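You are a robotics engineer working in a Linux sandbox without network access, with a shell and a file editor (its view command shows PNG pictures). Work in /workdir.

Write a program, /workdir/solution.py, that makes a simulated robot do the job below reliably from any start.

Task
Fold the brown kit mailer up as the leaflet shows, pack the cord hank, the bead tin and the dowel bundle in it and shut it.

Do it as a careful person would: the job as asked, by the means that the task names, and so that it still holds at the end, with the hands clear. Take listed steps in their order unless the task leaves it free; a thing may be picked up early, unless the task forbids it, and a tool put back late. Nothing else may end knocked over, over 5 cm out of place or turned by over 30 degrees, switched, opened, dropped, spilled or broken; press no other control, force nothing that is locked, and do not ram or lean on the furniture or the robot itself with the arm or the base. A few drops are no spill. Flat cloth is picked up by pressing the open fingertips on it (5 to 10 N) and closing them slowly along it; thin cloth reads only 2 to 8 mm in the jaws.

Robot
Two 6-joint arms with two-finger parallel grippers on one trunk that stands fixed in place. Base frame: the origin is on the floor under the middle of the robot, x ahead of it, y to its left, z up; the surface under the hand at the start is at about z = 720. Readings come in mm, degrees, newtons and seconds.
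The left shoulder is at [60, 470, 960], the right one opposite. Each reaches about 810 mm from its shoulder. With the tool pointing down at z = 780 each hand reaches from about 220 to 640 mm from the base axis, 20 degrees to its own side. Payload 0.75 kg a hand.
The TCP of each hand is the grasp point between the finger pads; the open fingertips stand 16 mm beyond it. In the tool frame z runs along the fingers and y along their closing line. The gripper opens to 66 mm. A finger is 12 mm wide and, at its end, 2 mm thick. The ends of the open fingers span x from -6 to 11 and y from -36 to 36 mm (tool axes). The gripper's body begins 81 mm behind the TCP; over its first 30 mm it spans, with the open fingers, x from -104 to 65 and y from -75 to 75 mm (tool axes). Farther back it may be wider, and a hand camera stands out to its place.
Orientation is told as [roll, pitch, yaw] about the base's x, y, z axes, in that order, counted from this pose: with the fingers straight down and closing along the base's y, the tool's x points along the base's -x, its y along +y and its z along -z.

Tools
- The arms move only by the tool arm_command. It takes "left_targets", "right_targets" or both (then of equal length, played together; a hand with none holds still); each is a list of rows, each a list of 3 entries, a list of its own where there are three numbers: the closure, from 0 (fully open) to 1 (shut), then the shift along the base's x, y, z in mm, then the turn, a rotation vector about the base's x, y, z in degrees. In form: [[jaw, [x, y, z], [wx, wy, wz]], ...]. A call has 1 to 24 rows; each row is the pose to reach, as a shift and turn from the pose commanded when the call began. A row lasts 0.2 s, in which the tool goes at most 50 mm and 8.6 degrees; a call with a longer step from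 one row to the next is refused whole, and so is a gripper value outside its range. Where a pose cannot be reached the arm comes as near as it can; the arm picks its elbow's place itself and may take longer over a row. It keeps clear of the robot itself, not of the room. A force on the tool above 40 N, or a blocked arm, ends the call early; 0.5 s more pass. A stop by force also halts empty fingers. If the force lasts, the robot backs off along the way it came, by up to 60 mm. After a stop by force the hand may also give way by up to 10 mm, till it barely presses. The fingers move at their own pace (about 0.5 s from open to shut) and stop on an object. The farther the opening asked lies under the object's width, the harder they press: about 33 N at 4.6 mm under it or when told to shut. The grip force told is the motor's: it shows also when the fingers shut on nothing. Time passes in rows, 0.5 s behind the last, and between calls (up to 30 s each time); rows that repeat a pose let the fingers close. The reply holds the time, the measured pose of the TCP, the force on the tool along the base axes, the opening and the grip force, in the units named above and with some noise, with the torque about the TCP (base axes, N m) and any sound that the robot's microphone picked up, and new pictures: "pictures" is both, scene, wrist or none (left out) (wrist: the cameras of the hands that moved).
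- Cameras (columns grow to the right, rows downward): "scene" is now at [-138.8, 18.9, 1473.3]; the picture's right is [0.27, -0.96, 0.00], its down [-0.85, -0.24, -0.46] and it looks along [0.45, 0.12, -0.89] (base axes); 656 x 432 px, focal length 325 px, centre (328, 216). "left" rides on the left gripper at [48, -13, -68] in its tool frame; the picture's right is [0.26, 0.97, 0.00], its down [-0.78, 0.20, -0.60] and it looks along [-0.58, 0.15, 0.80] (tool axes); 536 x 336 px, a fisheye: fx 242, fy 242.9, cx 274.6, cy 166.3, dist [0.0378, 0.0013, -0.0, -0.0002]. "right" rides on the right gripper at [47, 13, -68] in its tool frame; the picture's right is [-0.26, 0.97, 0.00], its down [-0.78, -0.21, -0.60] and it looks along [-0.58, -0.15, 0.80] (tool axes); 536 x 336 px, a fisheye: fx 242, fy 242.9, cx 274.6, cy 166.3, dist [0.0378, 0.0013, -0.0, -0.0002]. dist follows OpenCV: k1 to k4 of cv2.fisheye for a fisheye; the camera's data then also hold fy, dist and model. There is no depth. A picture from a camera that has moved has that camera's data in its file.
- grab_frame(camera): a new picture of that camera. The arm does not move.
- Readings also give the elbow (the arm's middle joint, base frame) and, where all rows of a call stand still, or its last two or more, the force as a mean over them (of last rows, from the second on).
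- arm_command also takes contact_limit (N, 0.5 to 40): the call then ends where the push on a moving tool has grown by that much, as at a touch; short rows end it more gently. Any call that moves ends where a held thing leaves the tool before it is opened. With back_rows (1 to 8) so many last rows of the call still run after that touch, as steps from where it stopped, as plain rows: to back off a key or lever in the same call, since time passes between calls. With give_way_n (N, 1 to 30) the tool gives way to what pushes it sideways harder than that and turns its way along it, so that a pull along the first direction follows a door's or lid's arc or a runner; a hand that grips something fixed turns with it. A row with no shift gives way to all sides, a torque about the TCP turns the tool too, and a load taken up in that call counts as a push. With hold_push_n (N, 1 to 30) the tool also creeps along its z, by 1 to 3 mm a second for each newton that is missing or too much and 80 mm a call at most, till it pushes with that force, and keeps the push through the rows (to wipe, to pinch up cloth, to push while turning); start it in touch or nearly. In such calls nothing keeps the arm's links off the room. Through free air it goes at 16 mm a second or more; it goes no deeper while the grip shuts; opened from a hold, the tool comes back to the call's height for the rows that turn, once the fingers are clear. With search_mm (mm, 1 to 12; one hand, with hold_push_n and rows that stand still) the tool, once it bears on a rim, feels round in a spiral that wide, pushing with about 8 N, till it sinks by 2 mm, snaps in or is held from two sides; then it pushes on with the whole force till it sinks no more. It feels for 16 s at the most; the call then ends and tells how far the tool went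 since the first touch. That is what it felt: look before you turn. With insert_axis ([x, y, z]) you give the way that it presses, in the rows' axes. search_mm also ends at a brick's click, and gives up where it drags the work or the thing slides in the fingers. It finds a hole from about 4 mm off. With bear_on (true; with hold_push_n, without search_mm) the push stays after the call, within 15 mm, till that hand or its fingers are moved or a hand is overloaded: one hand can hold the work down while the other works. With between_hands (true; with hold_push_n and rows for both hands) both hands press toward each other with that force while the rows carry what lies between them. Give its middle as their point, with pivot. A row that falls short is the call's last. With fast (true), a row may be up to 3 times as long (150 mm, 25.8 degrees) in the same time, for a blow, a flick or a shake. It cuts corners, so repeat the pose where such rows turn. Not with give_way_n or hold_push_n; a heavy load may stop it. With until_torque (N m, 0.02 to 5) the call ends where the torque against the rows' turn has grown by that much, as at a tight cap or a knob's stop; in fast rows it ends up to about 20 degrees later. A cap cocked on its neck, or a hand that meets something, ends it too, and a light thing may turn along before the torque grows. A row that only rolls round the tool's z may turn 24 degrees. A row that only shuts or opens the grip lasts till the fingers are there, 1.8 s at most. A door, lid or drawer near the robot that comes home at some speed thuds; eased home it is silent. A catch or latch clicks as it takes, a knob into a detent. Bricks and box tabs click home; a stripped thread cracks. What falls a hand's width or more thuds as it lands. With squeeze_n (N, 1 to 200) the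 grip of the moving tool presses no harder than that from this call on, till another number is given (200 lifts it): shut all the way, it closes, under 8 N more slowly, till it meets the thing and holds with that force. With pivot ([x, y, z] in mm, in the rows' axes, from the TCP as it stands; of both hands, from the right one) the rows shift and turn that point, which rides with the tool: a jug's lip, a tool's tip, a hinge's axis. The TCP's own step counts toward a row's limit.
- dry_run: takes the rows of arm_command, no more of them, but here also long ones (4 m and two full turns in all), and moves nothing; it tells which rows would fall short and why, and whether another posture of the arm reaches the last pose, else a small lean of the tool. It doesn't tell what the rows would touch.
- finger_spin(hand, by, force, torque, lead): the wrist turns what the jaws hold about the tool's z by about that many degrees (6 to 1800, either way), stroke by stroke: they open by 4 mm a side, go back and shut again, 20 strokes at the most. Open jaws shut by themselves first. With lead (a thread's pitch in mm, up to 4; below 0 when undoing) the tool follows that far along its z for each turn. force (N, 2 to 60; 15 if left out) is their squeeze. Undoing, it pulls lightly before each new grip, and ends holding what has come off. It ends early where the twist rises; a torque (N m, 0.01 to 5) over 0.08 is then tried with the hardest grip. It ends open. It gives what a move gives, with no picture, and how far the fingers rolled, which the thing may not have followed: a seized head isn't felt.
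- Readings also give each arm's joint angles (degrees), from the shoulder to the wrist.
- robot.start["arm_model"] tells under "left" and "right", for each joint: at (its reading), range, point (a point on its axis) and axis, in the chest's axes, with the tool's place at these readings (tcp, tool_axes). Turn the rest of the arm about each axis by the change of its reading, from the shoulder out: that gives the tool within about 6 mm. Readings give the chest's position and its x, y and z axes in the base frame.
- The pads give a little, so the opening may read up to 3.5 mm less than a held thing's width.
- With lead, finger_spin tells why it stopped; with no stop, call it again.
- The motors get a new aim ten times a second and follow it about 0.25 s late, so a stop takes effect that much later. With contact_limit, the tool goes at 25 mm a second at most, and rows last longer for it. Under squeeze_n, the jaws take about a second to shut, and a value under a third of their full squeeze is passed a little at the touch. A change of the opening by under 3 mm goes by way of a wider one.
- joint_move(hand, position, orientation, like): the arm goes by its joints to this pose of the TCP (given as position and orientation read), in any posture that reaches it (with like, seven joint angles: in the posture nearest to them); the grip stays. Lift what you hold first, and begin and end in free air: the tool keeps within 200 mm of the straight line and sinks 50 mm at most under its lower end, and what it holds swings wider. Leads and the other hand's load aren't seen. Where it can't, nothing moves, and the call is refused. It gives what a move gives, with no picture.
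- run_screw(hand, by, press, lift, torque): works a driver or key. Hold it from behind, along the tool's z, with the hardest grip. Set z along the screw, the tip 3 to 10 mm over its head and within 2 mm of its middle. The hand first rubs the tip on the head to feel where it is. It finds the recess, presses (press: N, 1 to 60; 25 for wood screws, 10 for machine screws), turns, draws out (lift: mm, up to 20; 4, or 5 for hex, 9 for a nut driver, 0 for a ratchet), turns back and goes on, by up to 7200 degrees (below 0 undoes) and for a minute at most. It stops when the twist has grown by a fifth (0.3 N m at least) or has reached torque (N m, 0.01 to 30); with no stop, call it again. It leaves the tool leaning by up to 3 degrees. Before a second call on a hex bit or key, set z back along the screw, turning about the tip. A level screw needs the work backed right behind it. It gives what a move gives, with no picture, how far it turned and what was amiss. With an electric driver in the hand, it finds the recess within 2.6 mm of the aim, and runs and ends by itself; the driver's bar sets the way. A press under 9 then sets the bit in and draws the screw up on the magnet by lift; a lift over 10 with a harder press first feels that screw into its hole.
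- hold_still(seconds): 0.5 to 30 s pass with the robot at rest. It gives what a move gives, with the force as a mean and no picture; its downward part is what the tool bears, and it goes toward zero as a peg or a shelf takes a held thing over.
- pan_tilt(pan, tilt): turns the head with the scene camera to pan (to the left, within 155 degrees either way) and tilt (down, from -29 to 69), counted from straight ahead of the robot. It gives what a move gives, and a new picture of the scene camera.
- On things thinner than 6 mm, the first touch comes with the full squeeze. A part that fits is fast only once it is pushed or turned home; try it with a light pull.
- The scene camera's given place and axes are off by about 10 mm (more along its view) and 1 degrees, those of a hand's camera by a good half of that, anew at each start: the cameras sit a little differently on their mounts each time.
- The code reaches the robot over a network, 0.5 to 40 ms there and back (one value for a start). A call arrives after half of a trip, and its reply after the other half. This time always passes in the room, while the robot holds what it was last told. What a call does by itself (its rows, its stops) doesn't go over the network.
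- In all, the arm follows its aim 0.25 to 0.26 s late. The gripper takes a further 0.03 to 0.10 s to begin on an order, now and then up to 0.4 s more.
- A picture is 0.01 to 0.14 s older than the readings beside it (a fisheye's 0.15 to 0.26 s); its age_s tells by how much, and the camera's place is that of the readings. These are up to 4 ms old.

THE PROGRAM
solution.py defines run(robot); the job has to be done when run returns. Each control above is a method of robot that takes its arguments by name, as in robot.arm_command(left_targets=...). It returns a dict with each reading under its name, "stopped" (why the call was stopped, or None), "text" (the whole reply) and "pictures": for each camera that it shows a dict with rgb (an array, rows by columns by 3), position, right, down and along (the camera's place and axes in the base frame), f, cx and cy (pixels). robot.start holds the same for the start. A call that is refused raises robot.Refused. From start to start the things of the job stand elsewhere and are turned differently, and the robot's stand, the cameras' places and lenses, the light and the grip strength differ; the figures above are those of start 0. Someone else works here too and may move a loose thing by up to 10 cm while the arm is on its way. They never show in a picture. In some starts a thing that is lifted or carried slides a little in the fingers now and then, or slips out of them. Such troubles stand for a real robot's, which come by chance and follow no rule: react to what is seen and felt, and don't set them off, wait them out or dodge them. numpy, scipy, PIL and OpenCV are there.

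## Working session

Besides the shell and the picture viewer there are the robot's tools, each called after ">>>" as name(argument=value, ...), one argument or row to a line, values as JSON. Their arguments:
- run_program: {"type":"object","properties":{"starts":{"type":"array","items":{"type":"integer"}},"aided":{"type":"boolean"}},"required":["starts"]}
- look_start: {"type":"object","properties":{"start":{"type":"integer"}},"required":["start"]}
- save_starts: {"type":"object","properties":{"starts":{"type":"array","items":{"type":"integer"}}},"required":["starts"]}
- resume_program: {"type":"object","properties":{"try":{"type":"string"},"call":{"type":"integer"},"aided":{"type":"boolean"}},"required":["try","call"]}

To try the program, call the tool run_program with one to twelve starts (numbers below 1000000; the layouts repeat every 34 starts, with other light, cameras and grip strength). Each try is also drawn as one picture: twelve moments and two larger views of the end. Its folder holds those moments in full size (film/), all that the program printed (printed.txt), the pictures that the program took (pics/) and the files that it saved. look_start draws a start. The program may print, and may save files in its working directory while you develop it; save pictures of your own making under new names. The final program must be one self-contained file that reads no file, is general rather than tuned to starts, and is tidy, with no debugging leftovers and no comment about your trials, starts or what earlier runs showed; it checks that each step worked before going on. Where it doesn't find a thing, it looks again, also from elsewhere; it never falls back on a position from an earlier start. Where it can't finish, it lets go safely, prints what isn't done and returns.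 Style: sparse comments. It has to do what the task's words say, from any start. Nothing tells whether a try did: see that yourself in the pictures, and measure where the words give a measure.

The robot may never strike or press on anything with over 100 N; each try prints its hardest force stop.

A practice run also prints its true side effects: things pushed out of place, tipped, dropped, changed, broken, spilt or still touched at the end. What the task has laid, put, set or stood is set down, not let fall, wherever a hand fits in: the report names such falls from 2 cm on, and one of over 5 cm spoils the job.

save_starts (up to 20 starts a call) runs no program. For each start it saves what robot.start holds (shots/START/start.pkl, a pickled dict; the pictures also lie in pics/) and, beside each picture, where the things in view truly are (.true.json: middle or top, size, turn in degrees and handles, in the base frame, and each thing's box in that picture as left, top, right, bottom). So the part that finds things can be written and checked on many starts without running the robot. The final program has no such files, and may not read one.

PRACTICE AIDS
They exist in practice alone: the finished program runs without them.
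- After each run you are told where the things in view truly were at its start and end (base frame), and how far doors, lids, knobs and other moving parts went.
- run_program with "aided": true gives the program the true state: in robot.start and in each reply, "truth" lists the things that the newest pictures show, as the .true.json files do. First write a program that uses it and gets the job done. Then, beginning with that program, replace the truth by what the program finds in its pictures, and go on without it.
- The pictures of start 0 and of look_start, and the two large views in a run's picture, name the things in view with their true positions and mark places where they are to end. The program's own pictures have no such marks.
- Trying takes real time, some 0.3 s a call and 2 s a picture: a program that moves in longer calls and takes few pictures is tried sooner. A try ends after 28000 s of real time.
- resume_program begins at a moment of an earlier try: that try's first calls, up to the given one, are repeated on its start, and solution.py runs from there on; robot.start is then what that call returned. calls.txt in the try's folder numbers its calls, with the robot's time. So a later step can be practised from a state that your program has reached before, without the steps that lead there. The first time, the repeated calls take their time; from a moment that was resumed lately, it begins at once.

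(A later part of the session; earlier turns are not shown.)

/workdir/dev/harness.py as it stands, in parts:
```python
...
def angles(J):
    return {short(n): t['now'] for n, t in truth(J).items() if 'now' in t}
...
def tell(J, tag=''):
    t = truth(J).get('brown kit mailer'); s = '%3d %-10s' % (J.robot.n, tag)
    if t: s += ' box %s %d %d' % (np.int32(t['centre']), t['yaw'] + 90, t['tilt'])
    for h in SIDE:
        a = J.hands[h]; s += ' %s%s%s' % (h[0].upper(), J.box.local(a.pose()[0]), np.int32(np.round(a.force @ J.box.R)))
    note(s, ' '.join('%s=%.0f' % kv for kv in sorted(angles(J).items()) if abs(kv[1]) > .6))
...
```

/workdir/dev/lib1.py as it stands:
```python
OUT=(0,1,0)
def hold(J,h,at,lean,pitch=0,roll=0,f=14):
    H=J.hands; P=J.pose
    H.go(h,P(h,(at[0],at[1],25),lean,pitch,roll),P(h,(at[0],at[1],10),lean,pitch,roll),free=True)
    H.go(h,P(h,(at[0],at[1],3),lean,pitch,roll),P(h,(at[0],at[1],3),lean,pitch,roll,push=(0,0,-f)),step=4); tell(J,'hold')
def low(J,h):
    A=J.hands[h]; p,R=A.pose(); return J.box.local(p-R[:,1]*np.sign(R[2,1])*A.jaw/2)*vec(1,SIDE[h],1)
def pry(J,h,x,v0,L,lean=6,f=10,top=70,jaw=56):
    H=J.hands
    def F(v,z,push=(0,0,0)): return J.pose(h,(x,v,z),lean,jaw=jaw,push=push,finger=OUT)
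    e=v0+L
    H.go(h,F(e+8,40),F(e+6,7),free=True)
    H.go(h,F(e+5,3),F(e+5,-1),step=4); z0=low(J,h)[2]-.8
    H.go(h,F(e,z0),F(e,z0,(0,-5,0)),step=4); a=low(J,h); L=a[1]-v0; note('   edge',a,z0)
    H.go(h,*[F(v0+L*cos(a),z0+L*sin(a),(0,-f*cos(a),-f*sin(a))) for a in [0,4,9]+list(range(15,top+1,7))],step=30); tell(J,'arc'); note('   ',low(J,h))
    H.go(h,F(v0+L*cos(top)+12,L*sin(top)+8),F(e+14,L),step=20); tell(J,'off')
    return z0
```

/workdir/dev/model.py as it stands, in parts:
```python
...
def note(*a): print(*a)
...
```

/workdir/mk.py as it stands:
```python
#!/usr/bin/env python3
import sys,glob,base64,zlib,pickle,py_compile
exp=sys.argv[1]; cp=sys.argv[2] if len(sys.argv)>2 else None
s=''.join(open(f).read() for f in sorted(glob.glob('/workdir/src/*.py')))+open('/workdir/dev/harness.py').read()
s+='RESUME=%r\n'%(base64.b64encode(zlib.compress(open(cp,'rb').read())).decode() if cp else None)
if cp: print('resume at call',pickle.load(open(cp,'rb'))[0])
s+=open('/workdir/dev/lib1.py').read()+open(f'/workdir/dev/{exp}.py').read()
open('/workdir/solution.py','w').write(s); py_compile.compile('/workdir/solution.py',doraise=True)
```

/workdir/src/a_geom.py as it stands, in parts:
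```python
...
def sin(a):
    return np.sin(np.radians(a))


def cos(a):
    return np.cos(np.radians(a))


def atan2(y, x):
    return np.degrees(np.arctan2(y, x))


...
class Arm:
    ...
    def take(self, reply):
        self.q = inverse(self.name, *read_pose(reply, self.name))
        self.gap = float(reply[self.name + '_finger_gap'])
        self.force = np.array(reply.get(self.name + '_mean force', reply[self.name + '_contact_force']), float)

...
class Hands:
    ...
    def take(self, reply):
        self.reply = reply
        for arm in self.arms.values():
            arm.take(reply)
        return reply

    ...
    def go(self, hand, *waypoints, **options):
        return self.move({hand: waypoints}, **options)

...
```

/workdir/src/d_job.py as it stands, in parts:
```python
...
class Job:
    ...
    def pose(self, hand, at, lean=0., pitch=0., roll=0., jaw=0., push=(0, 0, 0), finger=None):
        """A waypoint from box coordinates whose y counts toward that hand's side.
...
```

View /workdir/start0/pics/000_scene.png

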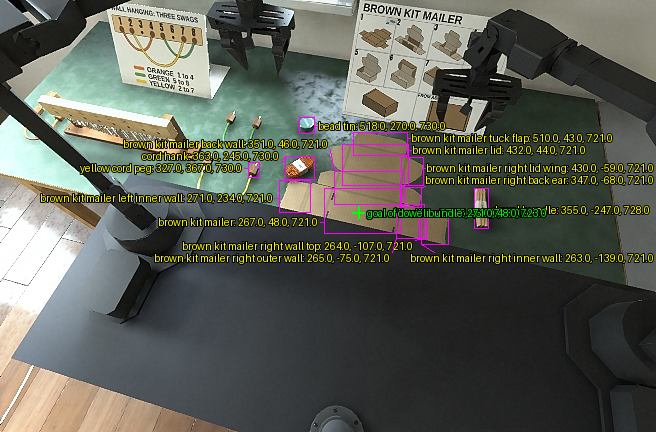

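```bash
cd /workdir && ls tmp pics runs/020_start14 runs/020_start14/film shots/14 shots/14/pics; cut -c1-260 runs/020_start14/out.txt; cat shots/14/pics/*scene.true.json | head -c 5000
```

```text
pics:

runs/020_start14:
calls.txt
film
film.png
log.pkl
out.txt
printed.txt
solution.py

runs/020_start14/film:
00_23s.png
01_28s.png
02_40s.png
03_46s.png
04_61s.png
05_74s.png
06_81s.png
07_92s.png
08_110s.png
09_117s.png
10_149s.png
11_149s.png

shots/14:
pics
start.pkl

shots/14/pics:
000_left.json
000_left.png
000_left.true.json
000_right.json
000_right.png
000_right.true.json
000_scene.json
000_scene.png
000_scene.true.json

tmp:
a.jpg
b.jpg
fits.pkl
m1.py
parts.py
rect.py
sheet0.jpg
sheet1.jpg
sheet2.jpg
sum.py
t1.py
t10.py
t11.py
t12.py
t13.py
t14.py
t15.py
t2.py
t3.py
t4.py
t5.py
t6.py
t7.py
t8.py
t9.py
und.py
 14 hold       box [343  16 721] -1 0 L[10.3 35.   3.1][-4  5 24] R[  -1.1 -139.4  100.5][ 5  5 -5] 
   edge [-77.1 137.8   0.3] -0.7683013798578486
 18 arc        box [343  16 721] -1 0 L[10.5 35.2  3.1][-4  5 26] R[ -77.3 -100.1   31.5][ -3 -17   5] rFE=36
    [-77.4 128.1  29.6]
 19 off        box [343  16 721] -1 0 L[10.5 35.   3.2][-4  5 26] R[ -75.4 -125.    47.4][ 5  9 -6] rFE=13
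 20 under      box [343  16 721] -1 0 L[10.6 35.2  3.1][-3  5 25] R[ -75.5 -135.8    1.4][ -8 -17  10] rFE=9
 21 70         box [345  18 721] -2 0 L[12.6 36.6  3.2][-3  5 26] R[ -73.8 -106.3   34.9][ 0 -3 -3] rFE=64 rO=1
 22 to90       box [345  18 721] -2 0 L[12.6 36.6  3.1][-3  5 27] R[-75.3 -93.   37.7][-4 -6  4] rFE=82 rO=1
 23    back    box [345  18 721] -2 0 L[12.6 36.6  3.2][-2  5 26] R[ -75.1 -124.1   16.6][0 2 3] rFE=40 rO=1
 24 to120      box [345  18 721] -2 0 L[12.6 36.6  3.1][-3  5 26] R[-75.6 -74.8  32.7][-5 -8  3] rFE=113 rO=1
 25    back    box [345  18 721] -2 0 L[12.6 36.5  3.2][-2  6 26] R[ -75.  -124.5   17.5][1 2 4] rFE=56 rO=1
 26 to150      box [345  18 721] -2 0 L[12.6 36.5  3.2][-2  5 26] R[-76.1 -60.   21.3][-4 -9  2] rFE=146 rO=1
 28    back    box [346  18 721] -2 0 L[12.8 36.3  3.2][-2  4 24] R[ -75.3 -123.7   15.9][0 1 4] rFE=88 rO=1
 29 to170      box [346  18 721] -2 0 L[12.8 36.2  3.2][-2  4 25] R[-76.1 -54.2   9.9][-4 -7  6] rFE=169 rO=1
 30    back    box [346  18 721] -2 0 L[12.8 36.2  3.2][-2  4 25] R[ -73.7 -121.7   19.5][1 2 3] rFE=93 rO=1
 31 to185      box [346  18 721] -2 0 L[13.  36.4  3. ][-2  4 24] R[-75.7 -53.9   7.5][-11 -24  26] rFE=172 rO=1
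 32    back    box [346  18 721] -2 0 L[12.9 36.2  3.2][-3  4 24] R[ -75.5 -122.8   19.2][2 1 3] rFE=97 rO=1
   edge [  1.2 211.6  -0.5] -1.3568605935812912
 37 arc        box [346  18 721] -2 0 L[12.9 36.2  3.2][-2  5 24] R[  -5.6 -158.    39.6][ 1 -4 -4] rFE=97 rI=34 rO=7 rT=12
    [ -5.2 185.8  37. ]
 38 off        box [346  18 721] -2 0 L[12.9 36.1  3.2][-1  5 25] R[   1.7 -199.1   55.9][ 7  6 -5] rI=14
 39 under      box [346  18 721] -2 0 L[13.  36.2  3.1][-1  5 25] R[   1.2 -209.9    4. ][ -9 -11   6] rI=13
 40 70         box [347  18 721] -2 0 L[13.5 36.5  3. ][-2  5 26] R[   6.3 -178.9   40.7][ 0 -3 -3] rFE=97 rI=54 rT=12
 41 to90       box [347  18 721] -2 0 L[13.5 36.5  3. ][-2  4 26] R[   2.7 -165.3   42.4][-3 -5  2] rFE=97 rI=71 rT=11
 42    back    box [347  18 721] -2 0 L[13.4 36.5  3.1][-2  4 26] R[   1.6 -198.5   21.1][0 1 4] rI=36 rO=1 rT=2
 43 to120      box [347  18 721] -2 0 L[13.5 36.5  3.1][-2  4 25] R[   2.1 -142.4   40. ][-5 -7  2] rFE=97 rI=101 rO=4 rT=11
 44    back    box [347  18 721] -2 0 L[13.5 36.5  3.1][-1  4 25] R[   0.3 -196.7   19.8][1 1 4] rI=50 rO=1 rT=1
 45 to150      box [347  18 721] -2 0 L[13.5 36.5  3.1][-1  4 25] R[   3.  -123.7   24.4][-6 -7  4] rFE=97 rI=140 rO=2 rT=10
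 47    back    box [347  18 721] -2 0 L[13.5 36.3  3.1][-2  5 25] R[   2.7 -196.7   19.3][1 1 4] rI=84 rT=1
 48 to170      box [347  18 721] -2 0 L[13.5 36.3  3.1][-2  4 24] R[   2.7 -117.8   12.4][-4 -6  6] rFE=97 rI=155 rT=14
 49    back    box [347  18 721] -2 0 L[13.5 36.3  3.1][-1  5 25] R[   0.9 -194.7   24.6][1 1 3] rI=88 rT=1
 50 to185      box [347  18 721] -2 0 L[13.8 36.4  3. ][-1  3 24] R[   1.5 -114.8    5.4][-11 -15  18] rFE=97 rI=154 rT=26
 51    back    box [347  18 721] -2 0 L[13.7 36.2  3.1][-1  4 25] R[   2.3 -195.2   23.8][0 0 3] rI=90 rT=10
 53 wait       box [347  18 721] -2 0 L[13.7 36.   3.1][-1  4 24] R[   3.5 -221.8   74.1][ 1  1 -5] rI=90 rT=10
{"time_s": 0.0, "things": [{"name": "brown kit mailer", "centre": [343.0, 16.0, 721.0], "size": [186.0, 108.0, 3.0], "yaw": -91.0, "tilt": 0, "foot_top_z": [720.0, 723.0], "box": [236, 272, 311, 322]}, {"name": "cord hank", "centre": [587.0, 211.0, 730.0], "size": [84.0, 41.0, 20.0], "yaw": -115.0, "tilt": 0, "foot_top_z": [720.0, 740.0], "box": [183, 230, 212, 246]}, {"name": "brown kit mailer inside", "top": [347.0, 16.0, 723.0], "size": [142.0, 81.0], "yaw": -91.0}, {"name": "bead tin", "centre": [462.0, 215.0, 730.0], "size": [44.0, 44.0, 20.0], "yaw": 17.0, "tilt": 0, "foot_top_z": [720.0, 740.0], "box": [185, 263, 204, 281]}, {"name": "dowel bundle", "centre": [479.0, -205.0, 728.0], "size": [110.0, 25.0, 17.0], "yaw": -31.0, "tilt": 0, "foot_top_z": [720.0, 737.0], "box": [331, 224, 348, 256]}, {"name": "brown kit mailer right back ear", "centre": [423.0, -99.0, 721.0], "handles": [[418.0, -118.0, 721.0]], "moves": "turns", "axis": [-1.0, 0.02, 0.0], "pivot": [425.0, -76.0, 721.0], "now": 0.0, "shut_open": [90.0, 0.0], "box": [299, 255, 319, 271]}, {"name": "brown kit mailer right outer wall", "centre":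 [341.0, -107.0, 721.0], "moves": "turns", "axis": [-1.0, 0.02, 0.0], "pivot": [341.0, -77.0, 721.0], "now": -0.0, "shut_open": [90.0, 0.0], "box": [304, 267, 333, 307]}, {"name": "brown kit mailer right wall top", "centre": [340.0, -139.0, 721.0], "moves": "turns", "axis": [-1.0, 0.02, 0.0], "pivot": [340.0, -135.0, 721.0], "now": 0.0, "shut_open": [90.0, 0.0], "box": [324, 268, 335, 301]}, {"name": "brown kit mailer right inner wall", "centre": [339.0, -171.0, 721.0], "handles": [[339.0, -192.0, 721.0]], "moves": "turns", "axis": [-1.0, 0.02, 0.0], "pivot": [340.0, -142.0, 721.0], "now": 0.0, "shut_open": [90.0, 0.0], "box": [327, 265, 355, 301]}, {"name": "brown kit mailer right lid wing", "centre": [506.0, -91.0, 721.0], "handles": [[517.0, -111.0, 721.0]], "moves": "turns", "axis": [-1.0, 0.02, 0.0], "pivot": [504.0, -70.0, 721.0], "now": 0.0, "shut_open": [90.0, 0.0], "box": [292, 231, 310, 255]}, {"name": "brown kit mailer back wall", "centre": [427.0, 14.0, 721.0], "moves": "turns", "axis": [-0.02, -1.0, 0.0], "pivot": [397.0, 15.0, 721.0], "now": -0.0, "shut_open": [90.0, 0.0], "box": [236, 256, 303, 284]}, {"name": "brown kit mailer right front ear", "centre": [259.0, -96.0, 721.0], "handles": [[263.0, -114.0, 721.0]], "moves": "turns", "axis": [-1.0, 0.02, 0.0], "pivot": [258.0, -72.0, 721.0], "now": -0.0, "shut_open": [90.0, 0.0], "box": [310, 304, 332, 327]}, {"name": "brown kit mailer left wall top", "centre": [347.0, 171.0, 721.0], "moves": "turns", "axis": [1.0, -0.02, 0.0], "pivot": [347.0, 167.0, 721.0], "now": 0.0, "shut_open": [90.0, 0.0], "box": [210, 290, 213, 326]}, {"name": "brown kit mailer left inner wall", "centre": [347.0, 202.0, 721.0], "handles": [[348.0, 223.0, 721.0]], "moves": "turns", "axis": [1.0, -0.02, 0.0], "pivot": [347.0, 174.0, 721.0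], "now": 0.0, "shut_open": [90.0, 0.0], "box": [185, 290, 211, 330]}, {"name": "brown kit mailer left outer wall", "centre": [346.0, 138.0, 721.0], "moves": "turns", "axis": [1.0, -0.02, 0.0], "pivot": [345.0, 109.0, 721.0], "now": -0.0, "shut_open": [90.0, 0.0], "box": [212, 284, 237, 327]}, {"name": "brown kit mailer lid", "centre": [508.0, 12.0, 721.0], "moves": "turns", "axis": [-0.02, -1.0, 0.0], "pivot": [455.0, 13.0, 721.0], "now": -0.0, "shut_open": [90.0, 0.0], "box": [238, 230, 297, 266]}]}
```

View /workdir/runs/020_start14/film.png

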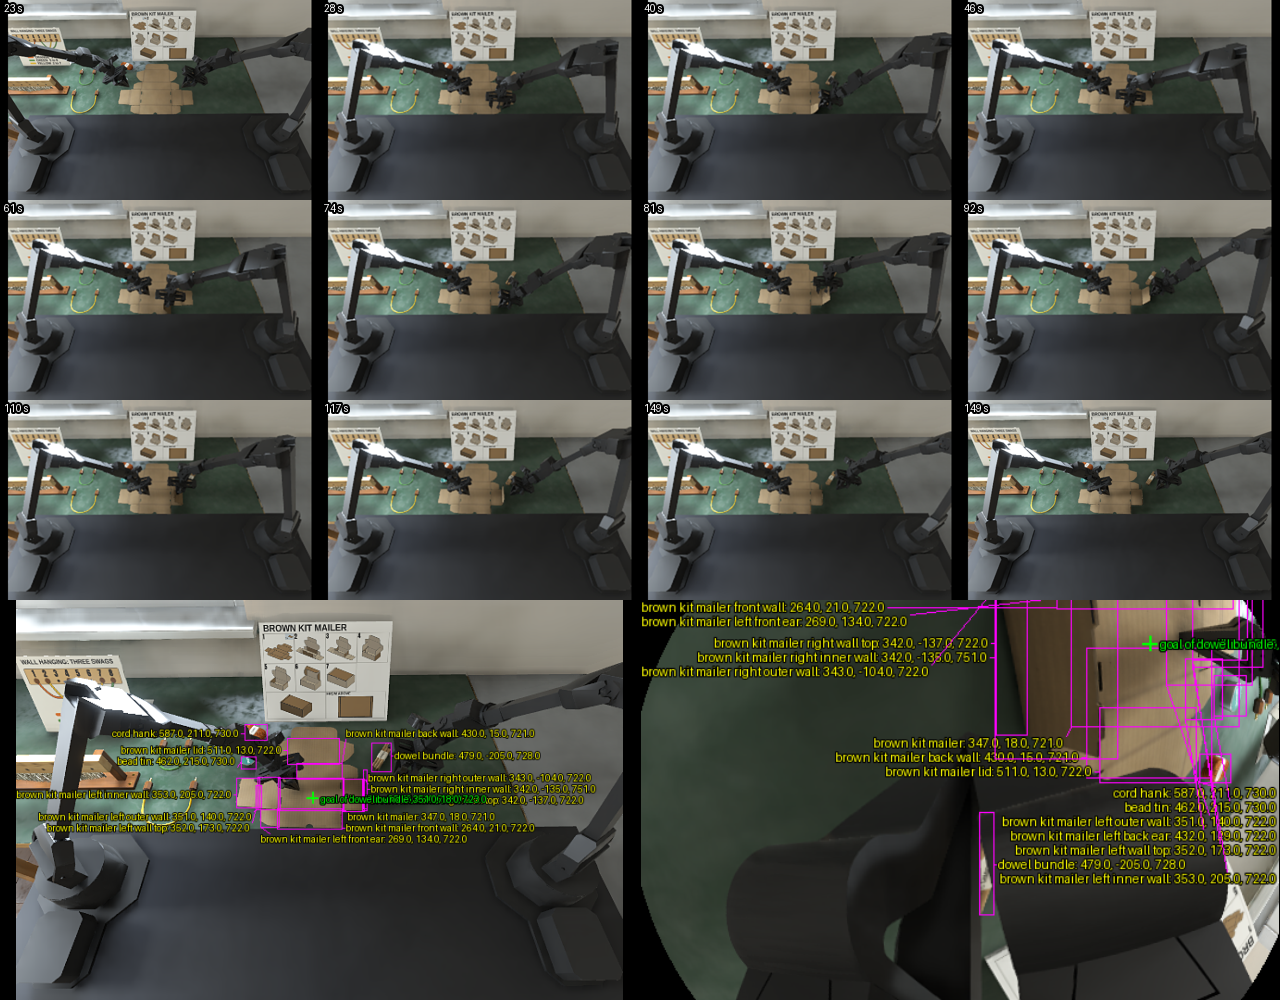

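```bash
cd /workdir && ls -la tmp/*.jpg; ls runs/00[3-8]*/ | head -120; cat dev/x1.py dev/x2.py
```

```text
-rw-r--r-- 1 agent agent   75848 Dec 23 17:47 tmp/a.jpg
-rw-r--r-- 1 agent agent  336445 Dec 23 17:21 tmp/b.jpg
-rw-r--r-- 1 agent agent 1079305 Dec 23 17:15 tmp/sheet0.jpg
-rw-r--r-- 1 agent agent 1069009 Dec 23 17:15 tmp/sheet1.jpg
-rw-r--r-- 1 agent agent  922085 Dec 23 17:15 tmp/sheet2.jpg
runs/003_start4/:
calls.txt
film
film.png
pics
printed.txt
solution.py

runs/004_start4/:
calls.txt
film
film.png
log.pkl
pics
printed.txt
solution.py

runs/004_start8/:
calls.txt
film
film.png
log.pkl
pics
printed.txt
solution.py

runs/005_start8/:
calls.txt
film
film.png
log.pkl
out.txt
pics
printed.txt
solution.py

runs/006_start14/:
calls.txt
film
film.png
log.pkl
out.txt
pics
printed.txt
solution.py

runs/007_start14/:
calls.txt
cp_cal.pkl
film
film.png
log.pkl
out.txt
pics
printed.txt
solution.py

runs/008_start14/:
calls.txt
cp_cal.pkl
cp_hold.pkl
film
film.png
log.pkl
out.txt
pics
printed.txt
s_021_edge_right.pkl
s_021_edge_right.png
s_022_edge_left.pkl
s_022_edge_left.png
s_032_end_right.pkl
s_032_end_right.png
solution.py
def main(J):
    H=J.hands; P=J.pose
    J.find_blank(); J.calibrate(); tell(J,'cal')
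    H.move({h:[P(h,(0,140,100),35,jaw=0)] for h in SIDE},free=True); H.settle(SIDE); tell(J,'ready')
    checkpoint(J,'cal')
    h='left'
    H.go(h,P(h,(-10,-10,14),40),free=True); tell(J,'hover')
    H.go(h,P(h,(-10,-10,3),40),P(h,(-10,-10,3),40,push=(0,0,-15)),step=4); tell(J,'hold')
    checkpoint(J,'hold')
    h='right'
    H.go(h,P(h,(-77,150,40),45),P(h,(-77,148,8),45),free=True); tell(J,'above')
    H.go(h,P(h,(-77,148,0),45),step=4); tell(J,'down')
    for v,f in ((143,0),(139,0),(139,2),(139,4)): H.go(h,P(h,(-77,v,0),45,push=(0,-f,0)),step=3); tell(J,'push%d'%v)
    snap(J,'edge','right','left')
    for v,z,f in ((139,3,4),(139,6,4),(137,12,2),(125,18,0),(110,22,0),(95,25,0),(88,25,0)):
        H.go(h,P(h,(-77,v,z),45,push=(0,-f,0)),step=3); tell(J,'lift')
    H.go(h,P(h,(-77,150,60),45),step=10); tell(J,'off')
    H.take(J.robot.hold_still(seconds=10)); tell(J,'wait')
    snap(J,'end','right')
def F(J,h,at,lean,pitch=0,roll=0,jaw=30,push=(0,0,0)):
    w=J.pose(h,at,lean,pitch,roll,jaw,push); y=w.R[:,1]*np.sign(w.R[2,1])
    return w._replace(p=w.p+y*jaw/2)
def main(J):
    H=J.hands; P=J.pose; h='right'
    for x,L,f in ((-77,45,5),(77,30,5)):
        H.go(h,F(J,h,(x,150,40),L),F(J,h,(x,144,6),L),free=True); tell(J,'above')
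        H.go(h,F(J,h,(x,143,0),L),F(J,h,(x,139,0),L,push=(0,-f,-2)),rest=1,step=4); tell(J,'down')
        def arc(a,f=f): return F(J,h,(x,90+49*cos(a),1+49*sin(a)),L,push=(0,-f*cos(a),-f*sin(a)))
        H.go(h,*[arc(a) for a in (12,24,36,48)],step=30); tell(J,'arc48')
        H.go(h,*[arc(a) for a in (60,72)],step=30); tell(J,'arc72')
        H.go(h,F(J,h,(x,140,70),L),step=20); tell(J,'off')
        H.take(J.robot.hold_still(seconds=5)); tell(J,'wait')
    x=0;L=45;f=5
    H.go(h,F(J,h,(x,225,70),L),F(J,h,(x,218,6),L),free=True); tell(J,'above')
    H.go(h,F(J,h,(x,217,0),L),F(J,h,(x,213,0),L,push=(0,-f,-2)),rest=1,step=4); tell(J,'down')
    def arc(a,f=f): return F(J,h,(x,158+55*cos(a),1+55*sin(a)),L,push=(0,-f*cos(a),-f*sin(a)))
    H.go(h,*[arc(a) for a in (12,24,36,48)],step=30); tell(J,'arc48')
    H.go(h,*[arc(a) for a in (60,72)],step=30); tell(J,'arc72')
    H.go(h,F(J,h,(x,220,80),L),step=20); tell(J,'off')
    H.take(J.robot.hold_still(seconds=5)); tell(J,'wait')
```

```bash
cd /workdir && cat > dev/x7.py <<'EOF'
def main(J):
    H=J.hands; h='right'; A=H[h]
    hold(J,'left',(10,35),30,0,f=18)
    for x,v0,L,key in ((-77,90,49,'rFE'),(77,90,50,'rBE')):
        pry(J,h,x,v0,L,top=57)
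        if angles(J)[key]<8: continue
        r=L-12
        def G(a,o=3): return J.pose(h,(x,v0+r*cos(a)+o*sin(a),1.4+r*sin(a)-o*cos(a)),np.interp(a,[60,130],[35,10]),0,0)
        H.go(h,J.pose(h,(x,v0+L+12,4),35),G(12),step=20); tell(J,'under')
        H.go(h,*[G(a) for a in (25,40,55,70)],step=12); tell(J,'70')
        top=118
        for dwell in ((0,4,10,30,60,120) if key=='rFE' else (0,0,0,0,0,0)):
            H.go(h,*[G(a) for a in range(60,top,15)]+[G(top)],step=15); tell(J,'to%d'%top)
            t=dwell
            while t>0: H.take(J.robot.hold_still(seconds=min(t,30))); t-=30
            H.go(h,*[G(a) for a in range(top,29,-15)],step=15); tell(J,'   back %d'%dwell)
        H.go(h,J.pose(h,(x,v0+L+12,70),25))
    H.take(J.robot.hold_still(seconds=25)); tell(J,'wait')
EOF
./mk.py x7 runs/008_start14/cp_cal.pkl
```

```text
resume at call 12
```

>>> resume_program(
  try="008_start14",
  call=12,
  aided=true,
)

```text
start 14: the program ran to its end; ended at 320 s after 37 calls; force stops 1, the hardest at 40 N; side effects: kit box is still touched; picture: runs/021_start14/film.png
truly, at the start (base frame, mm): brown kit mailer middle [343.0, 16.0, 721.0], turned -91.0 degrees; cord hank middle [587.0, 211.0, 730.0], turned -115.0 degrees; brown kit mailer inside top [347.0, 16.0, 723.0], turned -91.0 degrees; bead tin middle [462.0, 215.0, 730.0], turned 17.0 degrees; dowel bundle middle [479.0, -205.0, 728.0], turned -31.0 degrees; brown kit mailer right back ear middle [423.0, -99.0, 721.0], turned to 0.0 degrees (shut 90.0, open 0.0); brown kit mailer right outer wall middle [341.0, -107.0, 721.0], turned to -0.0 degrees (shut 90.0, open 0.0); brown kit mailer right wall top middle [340.0, -139.0, 721.0], turned to 0.0 degrees (shut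 90.0, open 0.0); brown kit mailer right inner wall middle [339.0, -171.0, 721.0], turned to 0.0 degrees (shut 90.0, open 0.0); brown kit mailer right lid wing middle [506.0, -91.0, 721.0], turned to 0.0 degrees (shut 90.0, open 0.0); brown kit mailer back wall middle [427.0, 14.0, 721.0], turned to -0.0 degrees (shut 90.0, open 0.0); brown kit mailer right front ear middle [259.0, -96.0, 721.0], turned to -0.0 degrees (shut 90.0, open 0.0); brown kit mailer left wall top middle [347.0, 171.0, 721.0], turned to 0.0 degrees (shut 90.0, open 0.0); brown kit mailer left inner wall middle [347.0, 202.0, 721.0], turned to 0.0 degrees (shut 90.0, open 0.0); brown kit mailer left outer wall middle [346.0, 138.0, 721.0], turned to -0.0 degrees (shut 90.0, open 0.0); brown kit mailer lid middle [508.0, 12.0, 721.0], turned to -0.0 degrees (shut 90.0, open 0.0)
truly, at the end (base frame, mm): brown kit mailer middle [339.0, 49.0, 721.0], turned -95.0 degrees; cord hank middle [587.0, 211.0, 730.0], turned -115.0 degrees; brown kit mailer inside top [343.0, 48.0, 723.0], turned -95.0 degrees; bead tin middle [462.0, 215.0, 730.0], turned 17.0 degrees; dowel bundle middle [479.0, -205.0, 728.0], turned -31.0 degrees; brown kit mailer back wall middle [422.0, 42.0, 722.0], turned to 0.0 degrees (shut 90.0, open 0.0); brown kit mailer right back ear middle [411.0, -71.0, 722.0], turned to 1.2 degrees (shut 90.0, open 0.0); brown kit mailer right lid wing middle [495.0, -68.0, 722.0], turned to 0.0 degrees (shut 90.0, open 0.0); brown kit mailer front wall middle [256.0, 55.0, 722.0], turned to 0.1 degrees (shut 90.0, open 0.0); brown kit mailer left outer wall middle [349.0, 171.0, 721.0], turned to -0.0 degrees (shut 90.0, open 0.0); brown kit mailer left back ear middle [429.0,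 155.0, 722.0], turned to 0.2 degrees (shut 90.0, open 0.0); brown kit mailer right wall top middle [326.0, -106.0, 722.0], turned to -0.0 degrees (shut 90.0, open 0.0); brown kit mailer right outer wall middle [329.0, -74.0, 722.0], turned to 0.0 degrees (shut 90.0, open 0.0); brown kit mailer right inner wall middle [324.0, -137.0, 722.0], turned to -0.0 degrees (shut 90.0, open 0.0); brown kit mailer left wall top middle [351.0, 203.0, 722.0], turned to 0.0 degrees (shut 90.0, open 0.0); brown kit mailer lid middle [503.0, 35.0, 722.0], turned to -0.0 degrees (shut 90.0, open 0.0)
truly, parts that move: brown kit mailer right back ear turns from 90 (shut) to 0 (open) degrees: 0 at the start, 0 to 1.3 on the way, 1.2 at the end; brown kit mailer right outer wall turns from 90 (shut) to 0 (open) degrees: -0 at the start, -0 to 0.2 on the way, 0 at the end; brown kit mailer right wall top turns from 90 (shut) to 0 (open) degrees: 0 at the start, -0.1 to 0 on the way, -0 at the end; brown kit mailer right inner wall turns from 90 (shut) to 0 (open) degrees: 0 at the start, 0 to 0 on the way, -0 at the end; brown kit mailer right lid wing turns from 90 (shut) to 0 (open) degrees: 0 at the start, 0 to 0 on the way, 0 at the end; brown kit mailer back wall turns from 90 (shut) to 0 (open) degrees: -0 at the start, -0 to -0 on the way, 0 at the end; brown kit mailer right front ear turns from 90 (shut) to 0 (open) degrees: -0 at the start, -0 to 36.2 on the way, 23.4 at the end; brown kit mailer left wall top turns from 90 (shut) to 0 (open) degrees: 0 at the start, 0 to 0 on the way, 0 at the end
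```

```bash
cd /workdir; cut -c1-300 $(ls -d runs/* | tail -1)/out.txt
```

```text
 14 hold       box [343  16 721] -1 0 L[ 9.5 35.1  3.1][-6  6 25] R[  -1.1 -139.4  100.5][ 5  5 -5] 
   edge [-77.1 137.8   0.4] -0.7851339662469627
 18 arc        box [343  16 721] -1 0 L[ 9.8 35.2  3. ][-3  6 27] R[ -77.1 -100.1   32.1][ -3 -16   5] rFE=36
    [-77.3 128.   30. ]
 19 off        box [343  16 721] -1 0 L[ 9.7 35.   3.1][-3  6 27] R[ -76.1 -125.5   47.2][ 5  8 -5] rFE=13
 20 under      box [343  16 721] -1 0 L[10.  35.2  3.1][-3  5 26] R[ -75.2 -135.7    1.6][ -7 -13   7] rFE=9
   !! 21 ['stopped in row 4 (left hand): the force on the tool passed its limit at 40 N (the readings are from after the stop); the commanded pose is now the measured one']
 21 70         box [347  24 722] -3 0 L[13.1 33.8  7.1][ 1 -2  2] R[ -71.7 -120.6   29.3][1 1 2] rFE=25
 22 to118      box [347  24 722] -3 0 L[13.1 34.1  6.8][1 0 3] R[-79.4 -74.2  36.6][-4 -7  3] rFE=25
 23    back 0  box [347  24 722] -3 0 L[13.  34.2  6.5][ 1 -1  2] R[ -77.  -118.2   26.8][0 1 3] rFE=25
 24 to118      box [347  24 722] -3 0 L[12.8 34.5  6.2][0 0 2] R[-79.  -74.5  37. ][-4 -6  3] rFE=25
 26    back 4  box [347  24 722] -3 0 L[12.3 35.3  5.4][-1  1  1] R[ -76.7 -119.    26.8][2 2 3] rFE=25
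 27 to118      box [347  24 722] -3 0 L[12.2 35.4  5.3][0 1 1] R[-78.4 -74.6  37.7][-5 -7  3] rFE=25
 29    back 10 box [347  24 722] -3 0 L[12.  35.9  4.4][-1  1  1] R[ -76.5 -117.7   26.6][-1  2  4] rFE=25
 30 to118      box [347  24 722] -3 0 L[11.9 35.9  4.3][0 0 0] R[-79.6 -74.1  36.8][-4 -6  3] rFE=25
 32    back 30 box [347  24 721] -3 0 L[11.9 36.1  4. ][0 0 0] R[ -77.  -118.1   27.4][1 2 3] rFE=25
 33 to118      box [347  24 721] -3 0 L[11.9 36.1  4. ][0 0 0] R[-80.1 -74.7  37.3][-4 -7  2] rFE=25
 36    back 60 box [347  24 721] -3 0 L[12. 36.  4.][-1 -1  1] R[ -77.8 -118.2   27.4][1 1 2] rFE=25
 37 to118      box [347  24 721] -3 0 L[12.  36.1  4. ][0 0 1] R[-80.2 -74.4  37.2][-4 -7  3] rFE=25
 42    back 120 box [347  24 721] -3 0 L[12. 36.  4.][0 1 1] R[ -77.2 -119.1   25.5][1 2 3] rFE=25
   edge [ 75.3 135.5  -0.3] -0.9112152318139579
 47 arc        box [339  49 721] -5 0 L[12.8 36.7  4.1][0 1 1] R[ 57.9 -75.5  29.4][ -8 -10   2] rBE=1
    [ 58.8 103.3  26.5]
 48 off        box [339  49 721] -5 0 L[12.8 36.7  4.1][0 0 1] R[  76.7 -128.1   43.9][ 9 10 -5] rBE=1
 49 wait       box [339  49 721] -5 0 L[12.8 36.7  4.1][0 0 1] R[  77.3 -128.    47.8][ 6  6 -4] rBE=1
```

```bash
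cd /workdir && cat > dev/x7.py <<'EOF'
def main(J):
    H=J.hands; h='right'; A=H[h]
    hold(J,'left',(10,35),30,0,f=16)
    for x,v0,L,key in ((-77,90,49,'rFE'),(77,90,50,'rBE')):
        def F(v,z,push=(0,0,0),lean=6): return J.pose(h,(x,v,z),lean,jaw=56,push=push,finger=OUT)
        e=v0+L
        H.go(h,F(e+8,40),F(e+6,7),free=True)
        H.go(h,F(e+5,3),F(e+5,-1),step=4); z0=low(J,h)[2]-.8
        H.go(h,F(e,z0),F(e,z0,(0,-5,0)),step=4); a=low(J,h); note('   edge',a,z0); L=a[1]-v0
        def G(a):
            f=np.interp(a,[50,80],[10,0]); r=L-np.interp(a,[55,90],[0,11]); o=np.interp(a,[50,80],[0,2])
            return F(v0+r*cos(a)+o*sin(a),z0+r*sin(a)-o*cos(a),(0,-f*cos(a),-f*sin(a)))
        for part in ([0,4,9,15,22,29,36],[43,50,57],[64,71],[78,85],[92]):
            H.go(h,*[G(a) for a in part],step=30); tell(J,'arc%d'%part[-1]); note('      ',low(J,h))
        top=116
        for dwell in ((0,4,10,30,60,120) if key=='rFE' else (0,0,0,0)):
            H.go(h,*[G(a) for a in range(90,top,10)]+[G(top)],step=15); tell(J,'to%d'%top)
            t=dwell
            while t>0: H.take(J.robot.hold_still(seconds=min(t,30))); t-=30
            H.go(h,G(90),F(v0+45,38),step=15); tell(J,'   back %d'%dwell)
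            if dwell<120: H.go(h,F(v0+35,28),F(v0+15,32),step=15)
        H.go(h,F(v0+45,70))
EOF
./mk.py x7 runs/008_start14/cp_cal.pkl
```

```text
resume at call 12
```

>>> resume_program(
  try="008_start14",
  call=12,
  aided=true,
)

```text
start 14: the program ran to its end; ended at 316 s after 58 calls; force stops 1, the hardest at 40 N; side effects: kit box is still touched; picture: runs/022_start14/film.png
truly, at the start (base frame, mm): brown kit mailer middle [343.0, 16.0, 721.0], turned -91.0 degrees; cord hank middle [587.0, 211.0, 730.0], turned -115.0 degrees; brown kit mailer inside top [347.0, 16.0, 723.0], turned -91.0 degrees; bead tin middle [462.0, 215.0, 730.0], turned 17.0 degrees; dowel bundle middle [479.0, -205.0, 728.0], turned -31.0 degrees; brown kit mailer right back ear middle [423.0, -99.0, 721.0], turned to 0.0 degrees (shut 90.0, open 0.0); brown kit mailer right outer wall middle [341.0, -107.0, 721.0], turned to -0.0 degrees (shut 90.0, open 0.0); brown kit mailer right wall top middle [340.0, -139.0, 721.0], turned to 0.0 degrees (shut 90.0, open 0.0); brown kit mailer right inner wall middle [339.0, -171.0, 721.0], turned to 0.0 degrees (shut 90.0, open 0.0); brown kit mailer right lid wing middle [506.0, -91.0, 721.0], turned to 0.0 degrees (shut 90.0, open 0.0); brown kit mailer back wall middle [427.0, 14.0, 721.0], turned to -0.0 degrees (shut 90.0, open 0.0); brown kit mailer right front ear middle [259.0, -96.0, 721.0], turned to -0.0 degrees (shut 90.0, open 0.0); brown kit mailer left wall top middle [347.0, 171.0, 721.0], turned to 0.0 degrees (shut 90.0, open 0.0); brown kit mailer left inner wall middle [347.0, 202.0, 721.0], turned to 0.0 degrees (shut 90.0, open 0.0); brown kit mailer left outer wall middle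 [346.0, 138.0, 721.0], turned to -0.0 degrees (shut 90.0, open 0.0); brown kit mailer lid middle [508.0, 12.0, 721.0], turned to -0.0 degrees (shut 90.0, open 0.0)
truly, at the end (base frame, mm): brown kit mailer middle [344.0, 17.0, 721.0], turned -92.0 degrees; cord hank middle [587.0, 211.0, 730.0], turned -115.0 degrees; brown kit mailer inside top [348.0, 17.0, 723.0], turned -92.0 degrees; bead tin middle [462.0, 215.0, 730.0], turned 17.0 degrees; dowel bundle middle [479.0, -205.0, 728.0], turned -31.0 degrees; brown kit mailer back wall middle [427.0, 15.0, 721.0], turned to 0.0 degrees (shut 90.0, open 0.0); brown kit mailer left outer wall middle [347.0, 140.0, 722.0], turned to 0.1 degrees (shut 90.0, open 0.0); brown kit mailer right back ear middle [422.0, -99.0, 722.0], turned to 0.0 degrees (shut 90.0, open 0.0); brown kit mailer left back ear middle [429.0, 128.0, 722.0], turned to 0.2 degrees (shut 90.0, open 0.0); brown kit mailer front wall middle [261.0, 20.0, 722.0], turned to 0.3 degrees (shut 90.0, open 0.0); brown kit mailer left wall top middle [348.0, 172.0, 722.0], turned to -0.0 degrees (shut 90.0, open 0.0); brown kit mailer right lid wing middle [506.0, -91.0, 721.0], turned to -0.0 degrees (shut 90.0, open 0.0); brown kit mailer right outer wall middle [340.0, -105.0, 722.0], turned to 0.0 degrees (shut 90.0, open 0.0); brown kit mailer left front ear middle [266.0, 133.0, 722.0], turned to 0.1 degrees (shut 90.0, open 0.0); brown kit mailer right wall top middle [339.0, -138.0, 722.0], turned to -0.0 degrees (shut 90.0, open 0.0); brown kit mailer right inner wall middle [339.0, -169.0, 722.0], turned to -0.0 degrees (shut 90.0, open 0.0)
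truly, parts that move: brown kit mailer right back ear turns from 90 (shut) to 0 (open) degrees: 0 at the start, 0 to 0 on the way, 0 at the end; brown kit mailer right outer wall turns from 90 (shut) to 0 (open) degrees: -0 at the start, -0 to 0.1 on the way, 0 at the end; brown kit mailer right wall top turns from 90 (shut) to 0 (open) degrees: 0 at the start, 0 to 0 on the way, -0 at the end; brown kit mailer right inner wall turns from 90 (shut) to 0 (open) degrees: 0 at the start, 0 to 0 on the way, -0 at the end; brown kit mailer right lid wing turns from 90 (shut) to 0 (open) degrees: 0 at the start, 0 to 0 on the way, -0 at the end; brown kit mailer back wall turns from 90 (shut) to 0 (open) degrees: -0 at the start, -0 to -0 on the way, 0 at the end; brown kit mailer right front ear turns from 90 (shut) to 0 (open) degrees: -0 at the start, -0 to 34.7 on the way, 13.1 at the end; brown kit mailer left wall top turns from 90 (shut) to 0 (open) degrees: 0 at the start, 0 to 0 on the way, -0 at the end
```

```bash
cd /workdir; cut -c1-300 $(ls -d runs/* | tail -1)/out.txt
```

```text
 14 hold       box [344  15 721] -1 0 L[10.  34.4  3.2][-2  3 23] R[  -1.  -139.4  100.5][ 5  5 -5] 
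   edge [-77.3 138.2   0.3] -0.7856374660911343
 18 arc36      box [344  15 721] -1 0 L[10.1 34.5  3.1][-2  5 25] R[ -77.4 -106.7   22.4][  1 -10  -5] rFE=23
       [-77.4 134.6  20. ]
 19 arc57      box [344  15 721] -1 0 L[10.2 34.7  3.1][-1  4 24] R[ -77.1 -101.4   31.1][ -6 -19   7] rFE=35
       [-77.3 129.3  29.1]
   !! 20 ['stopped in row 2 (left hand): the force on the tool passed its limit at 40 N (the readings are from after the stop); the commanded pose is now the measured one']
 20 arc71      box [344  17 722] -2 0 L[11.4 31.9  6.7][ 1 -2  3] R[-73.  -95.4  33.4][ 2  5 -3] rFE=13
       [-73.4 123.3  31.6]
 21 arc85      box [344  17 722] -2 0 L[11.4 32.2  6.5][ 1 -2  2] R[-79.  -66.2  46.8][-4 -8  1] rFE=13
       [-79.   94.   43.5]
 22 arc92      box [344  17 722] -2 0 L[11.4 32.3  6.4][ 1 -2  2] R[-77.1 -61.4  46.7][-5 -9  2] rFE=13
       [-77.2  89.2  43.3]
 23 to116      box [344  17 722] -2 0 L[11.3 32.7  6.3][ 2 -2  2] R[-76.8 -45.   43.8][-5 -9  2] rFE=13
 24    back 0  box [344  17 722] -2 0 L[11.2 32.9  6.1][ 1 -1  2] R[ -77.2 -103.9   47.2][ 5  9 -5] rFE=13
 26 to116      box [344  17 722] -2 0 L[11.2 33.2  5.7][ 1 -2  2] R[-77.7 -45.6  42.3][-4 -9  2] rFE=13
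 28    back 4  box [344  17 722] -2 0 L[10.9 33.8  5.3][0 0 1] R[ -77.2 -105.3   46.8][ 5  9 -6] rFE=13
 30 to116      box [344  17 722] -2 0 L[10.9 34.   5.1][0 0 0] R[-77.3 -45.4  43.6][-5 -9  3] rFE=13
 32    back 10 box [344  17 721] -2 0 L[10.7 34.3  4.4][0 1 2] R[ -76.3 -104.7   48. ][ 5  9 -5] rFE=13
 34 to116      box [344  17 721] -2 0 L[10.7 34.3  4.4][0 0 2] R[-77.6 -45.2  43.8][-4 -9  2] rFE=13
 36    back 30 box [344  17 721] -2 0 L[10.8 34.3  4.4][0 1 1] R[ -76.9 -104.9   47.6][ 5  9 -4] rFE=13
 38 to116      box [344  17 721] -2 0 L[10.8 34.3  4.4][0 0 2] R[-77.3 -45.7  44.3][-4 -9  2] rFE=13
 41    back 60 box [344  17 721] -2 0 L[10.9 34.2  4.3][ 0 -1  1] R[ -77.9 -104.7   46.9][ 5  9 -5] rFE=13
 43 to116      box [344  17 721] -2 0 L[10.9 34.2  4.3][-1  1  1] R[-77.5 -45.4  43.1][-4 -9  2] rFE=13
 48    back 120 box [344  17 721] -2 0 L[10.9 34.2  4.4][-1  0  1] R[ -76.5 -105.    48. ][ 5  9 -5] rFE=13
   edge [ 64.8 122.9   4.6] 1.6459502374041903
 53 arc36      box [344  17 721] -2 0 L[10.9 34.2  4.4][-1  0  2] R[ 51.  -67.   19.8][ 0 -1 -5] 
       [52.2 94.7 16.4]
 54 arc57      box [344  17 721] -2 0 L[10.9 34.2  4.4][-1  0  1] R[ 61.1 -69.9  25.5][ -8 -10   2] 
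       [61.7 97.8 22.5]
 55 arc71      box [344  17 721] -2 0 L[10.9 34.2  4.4][-1 -1  1] R[ 70.7 -70.   26.6][-10 -10   2] 
       [70.8 97.8 23.6]
 56 arc85      box [344  17 721] -2 0 L[10.9 34.2  4.4][-1  0  2] R[ 75.4 -66.3  27.6][-8 -8  1] 
       [75.5 94.1 24.5]
 57 arc92      box [344  17 721] -2 0 L[10.9 34.2  4.4][0 0 1] R[ 77.2 -64.6  26.6][-11 -11   2] 
       [77.2 92.4 23.7]
 58 to116      box [344  17 721] -2 0 L[10.9 34.2  4.4][0 0 1] R[ 77.2 -54.7  23.9][-10 -11   2] 
 59    back 0  box [344  17 721] -2 0 L[10.9 34.2  4.4][0 0 2] R[  75.6 -109.    37.2][10 10 -5] 
 61 to116      box [344  17 721] -2 0 L[10.9 34.2  4.4][0 0 1] R[ 76.1 -54.7  24.5][-10 -11   3] 
 62    back 0  box [344  17 721] -2 0 L[10.9 34.2  4.4][0 0 1] R[  74.8 -108.6   35.9][10 10 -5] 
 64 to116      box [344  17 721] -2 0 L[10.9 34.2  4.4][0 0 1] R[ 75.7 -55.1  24.6][ -9 -11   2] 
 65    back 0  box [344  17 721] -2 0 L[11.  34.2  4.4][0 0 0] R[  76.9 -108.2   35.5][10 10 -6] 
 67 to116      box [344  17 721] -2 0 L[11.  34.2  4.4][-1  0  2] R[ 76.7 -55.1  24.4][-10 -11   2] 
 68    back 0  box [344  17 721] -2 0 L[11.  34.2  4.4][0 1 0] R[  76.5 -108.2   36.5][11 11 -6] 
```

```bash
cd /workdir && cat > dev/x7.py <<'EOF'
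def main(J):
    H=J.hands; h='right'; A=H[h]
    hold(J,'left',(10,35),30,0,f=12)
    for x,v0,L,key in ((-77,90,49,'rFE'),(77,90,50,'rBE')):
        def F(v,z,push=(0,0,0),lean=6): return J.pose(h,(x,v,z),lean,jaw=56,push=push,finger=OUT)
        e=v0+L
        H.go(h,F(e+8,40),F(e+6,7),free=True)
        H.go(h,F(e+5,3),F(e+5,-1),step=4); z0=low(J,h)[2]-.8
        H.go(h,F(e,z0),F(e,z0,(0,-5,0)),step=4); a=low(J,h); note('   edge',a,z0); L=a[1]-v0
        def G(a,f,t,dr=0,o=0):
            r=L-dr
            return F(v0+r*cos(a)+o*sin(a),z0+r*sin(a)-o*cos(a),(0,-f*cos(a)-t*sin(a),-f*sin(a)+t*cos(a)))
        a,t,f=0,1.5,8
        H.go(h,G(0,f,0))
        for k in range(8):
            H.go(h,*[G(a+d,f,t) for d in (5,10,15)],step=30); p=low(J,h); b=atan2(p[2]-z0,p[1]-v0); r=np.hypot(p[2]-z0,p[1]-v0)
            tell(J,'arc%d'%(a+15)); note('      ',p,'angle %.0f r %.1f t %.1f'%(b,r-L,t))
            t=np.clip(t+.15*(a+15-b),0,6); a=b
            if a>70 or r<L-5: break
        if angles(J)[key]<55: H.go(h,F(v0+45,70)); continue
        H.go(h,G(90,0,2,11,2),step=10); tell(J,'90'); note('      ',low(J,h))
        top=116
        for dwell in ((0,4,10,30,60,120) if key=='rFE' else (0,0,0,0)):
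            H.go(h,*[G(a,0,2,11,2) for a in list(range(90,top,10))+[top]],step=15); tell(J,'to%d'%top)
            t=dwell
            while t>0: H.take(J.robot.hold_still(seconds=min(t,30))); t-=30
            H.go(h,G(90,0,0,11,2),F(v0+45,38),step=15); tell(J,'   back %d'%dwell)
            if dwell<120: H.go(h,F(v0+35,22),F(v0+15,32),step=15)
        H.go(h,F(v0+45,70))
EOF
./mk.py x7 runs/008_start14/cp_cal.pkl
```

```text
resume at call 12
```

>>> resume_program(
  try="008_start14",
  call=12,
  aided=true,
)

```text
start 14: the program ran to its end; ended at 323 s after 64 calls; force stops 0; side effects: kit box is still touched; picture: runs/023_start14/film.png
truly, at the start (base frame, mm): brown kit mailer middle [343.0, 16.0, 721.0], turned -91.0 degrees; cord hank middle [587.0, 211.0, 730.0], turned -115.0 degrees; brown kit mailer inside top [347.0, 16.0, 723.0], turned -91.0 degrees; bead tin middle [462.0, 215.0, 730.0], turned 17.0 degrees; dowel bundle middle [479.0, -205.0, 728.0], turned -31.0 degrees; brown kit mailer right back ear middle [423.0, -99.0, 721.0], turned to 0.0 degrees (shut 90.0, open 0.0); brown kit mailer right outer wall middle [341.0, -107.0, 721.0], turned to -0.0 degrees (shut 90.0, open 0.0); brown kit mailer right wall top middle [340.0, -139.0, 721.0], turned to 0.0 degrees (shut 90.0, open 0.0); brown kit mailer right inner wall middle [339.0, -171.0, 721.0], turned to 0.0 degrees (shut 90.0, open 0.0); brown kit mailer right lid wing middle [506.0, -91.0, 721.0], turned to 0.0 degrees (shut 90.0, open 0.0); brown kit mailer back wall middle [427.0, 14.0, 721.0], turned to -0.0 degrees (shut 90.0, open 0.0); brown kit mailer right front ear middle [259.0, -96.0, 721.0], turned to -0.0 degrees (shut 90.0,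 open 0.0); brown kit mailer left wall top middle [347.0, 171.0, 721.0], turned to 0.0 degrees (shut 90.0, open 0.0); brown kit mailer left inner wall middle [347.0, 202.0, 721.0], turned to 0.0 degrees (shut 90.0, open 0.0); brown kit mailer left outer wall middle [346.0, 138.0, 721.0], turned to -0.0 degrees (shut 90.0, open 0.0); brown kit mailer lid middle [508.0, 12.0, 721.0], turned to -0.0 degrees (shut 90.0, open 0.0)
truly, at the end (base frame, mm): brown kit mailer middle [345.0, 16.0, 721.0], turned -92.0 degrees; cord hank middle [587.0, 211.0, 730.0], turned -115.0 degrees; brown kit mailer inside top [349.0, 16.0, 723.0], turned -92.0 degrees; bead tin middle [462.0, 215.0, 730.0], turned 17.0 degrees; dowel bundle middle [479.0, -205.0, 728.0], turned -31.0 degrees; brown kit mailer right back ear middle [424.0, -85.0, 744.0], turned to 70.0 degrees (shut 90.0, open 0.0); brown kit mailer left outer wall middle [350.0, 139.0, 722.0], turned to 0.0 degrees (shut 90.0, open 0.0); brown kit mailer back wall middle [429.0, 13.0, 721.0], turned to 0.0 degrees (shut 90.0, open 0.0); brown kit mailer left back ear middle [431.0, 127.0, 722.0], turned to 0.0 degrees (shut 90.0, open 0.0); brown kit mailer front wall middle [263.0, 19.0, 722.0], turned to 0.0 degrees (shut 90.0, open 0.0); brown kit mailer left wall top middle [351.0, 171.0, 722.0], turned to -0.0 degrees (shut 90.0, open 0.0); brown kit mailer right lid wing middle [507.0, -93.0, 722.0], turned to 0.0 degrees (shut 90.0, open 0.0); brown kit mailer right outer wall middle [341.0, -106.0, 722.0], turned to 0.0 degrees (shut 90.0, open 0.0); brown kit mailer left front ear middle [268.0, 132.0, 722.0], turned to 0.0 degrees (shut 90.0, open 0.0); brown kit mailer right wall top middle [340.0, -139.0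, 722.0], turned to -0.0 degrees (shut 90.0, open 0.0); brown kit mailer right inner wall middle [339.0, -170.0, 722.0], turned to -0.0 degrees (shut 90.0, open 0.0)
truly, parts that move: brown kit mailer right back ear turns from 90 (shut) to 0 (open) degrees: 0 at the start, 0 to 127.8 on the way, 70 at the end; brown kit mailer right outer wall turns from 90 (shut) to 0 (open) degrees: -0 at the start, -0 to -0 on the way, 0 at the end; brown kit mailer right wall top turns from 90 (shut) to 0 (open) degrees: 0 at the start, 0 to 0 on the way, -0 at the end; brown kit mailer right inner wall turns from 90 (shut) to 0 (open) degrees: 0 at the start, 0 to 0 on the way, -0 at the end; brown kit mailer right lid wing turns from 90 (shut) to 0 (open) degrees: 0 at the start, 0 to 0 on the way, 0 at the end; brown kit mailer back wall turns from 90 (shut) to 0 (open) degrees: -0 at the start, -0 to -0 on the way, 0 at the end; brown kit mailer right front ear turns from 90 (shut) to 0 (open) degrees: -0 at the start, -0 to 121.3 on the way, 71.7 at the end; brown kit mailer left wall top turns from 90 (shut) to 0 (open) degrees: 0 at the start, 0 to 0 on the way, -0 at the end
```

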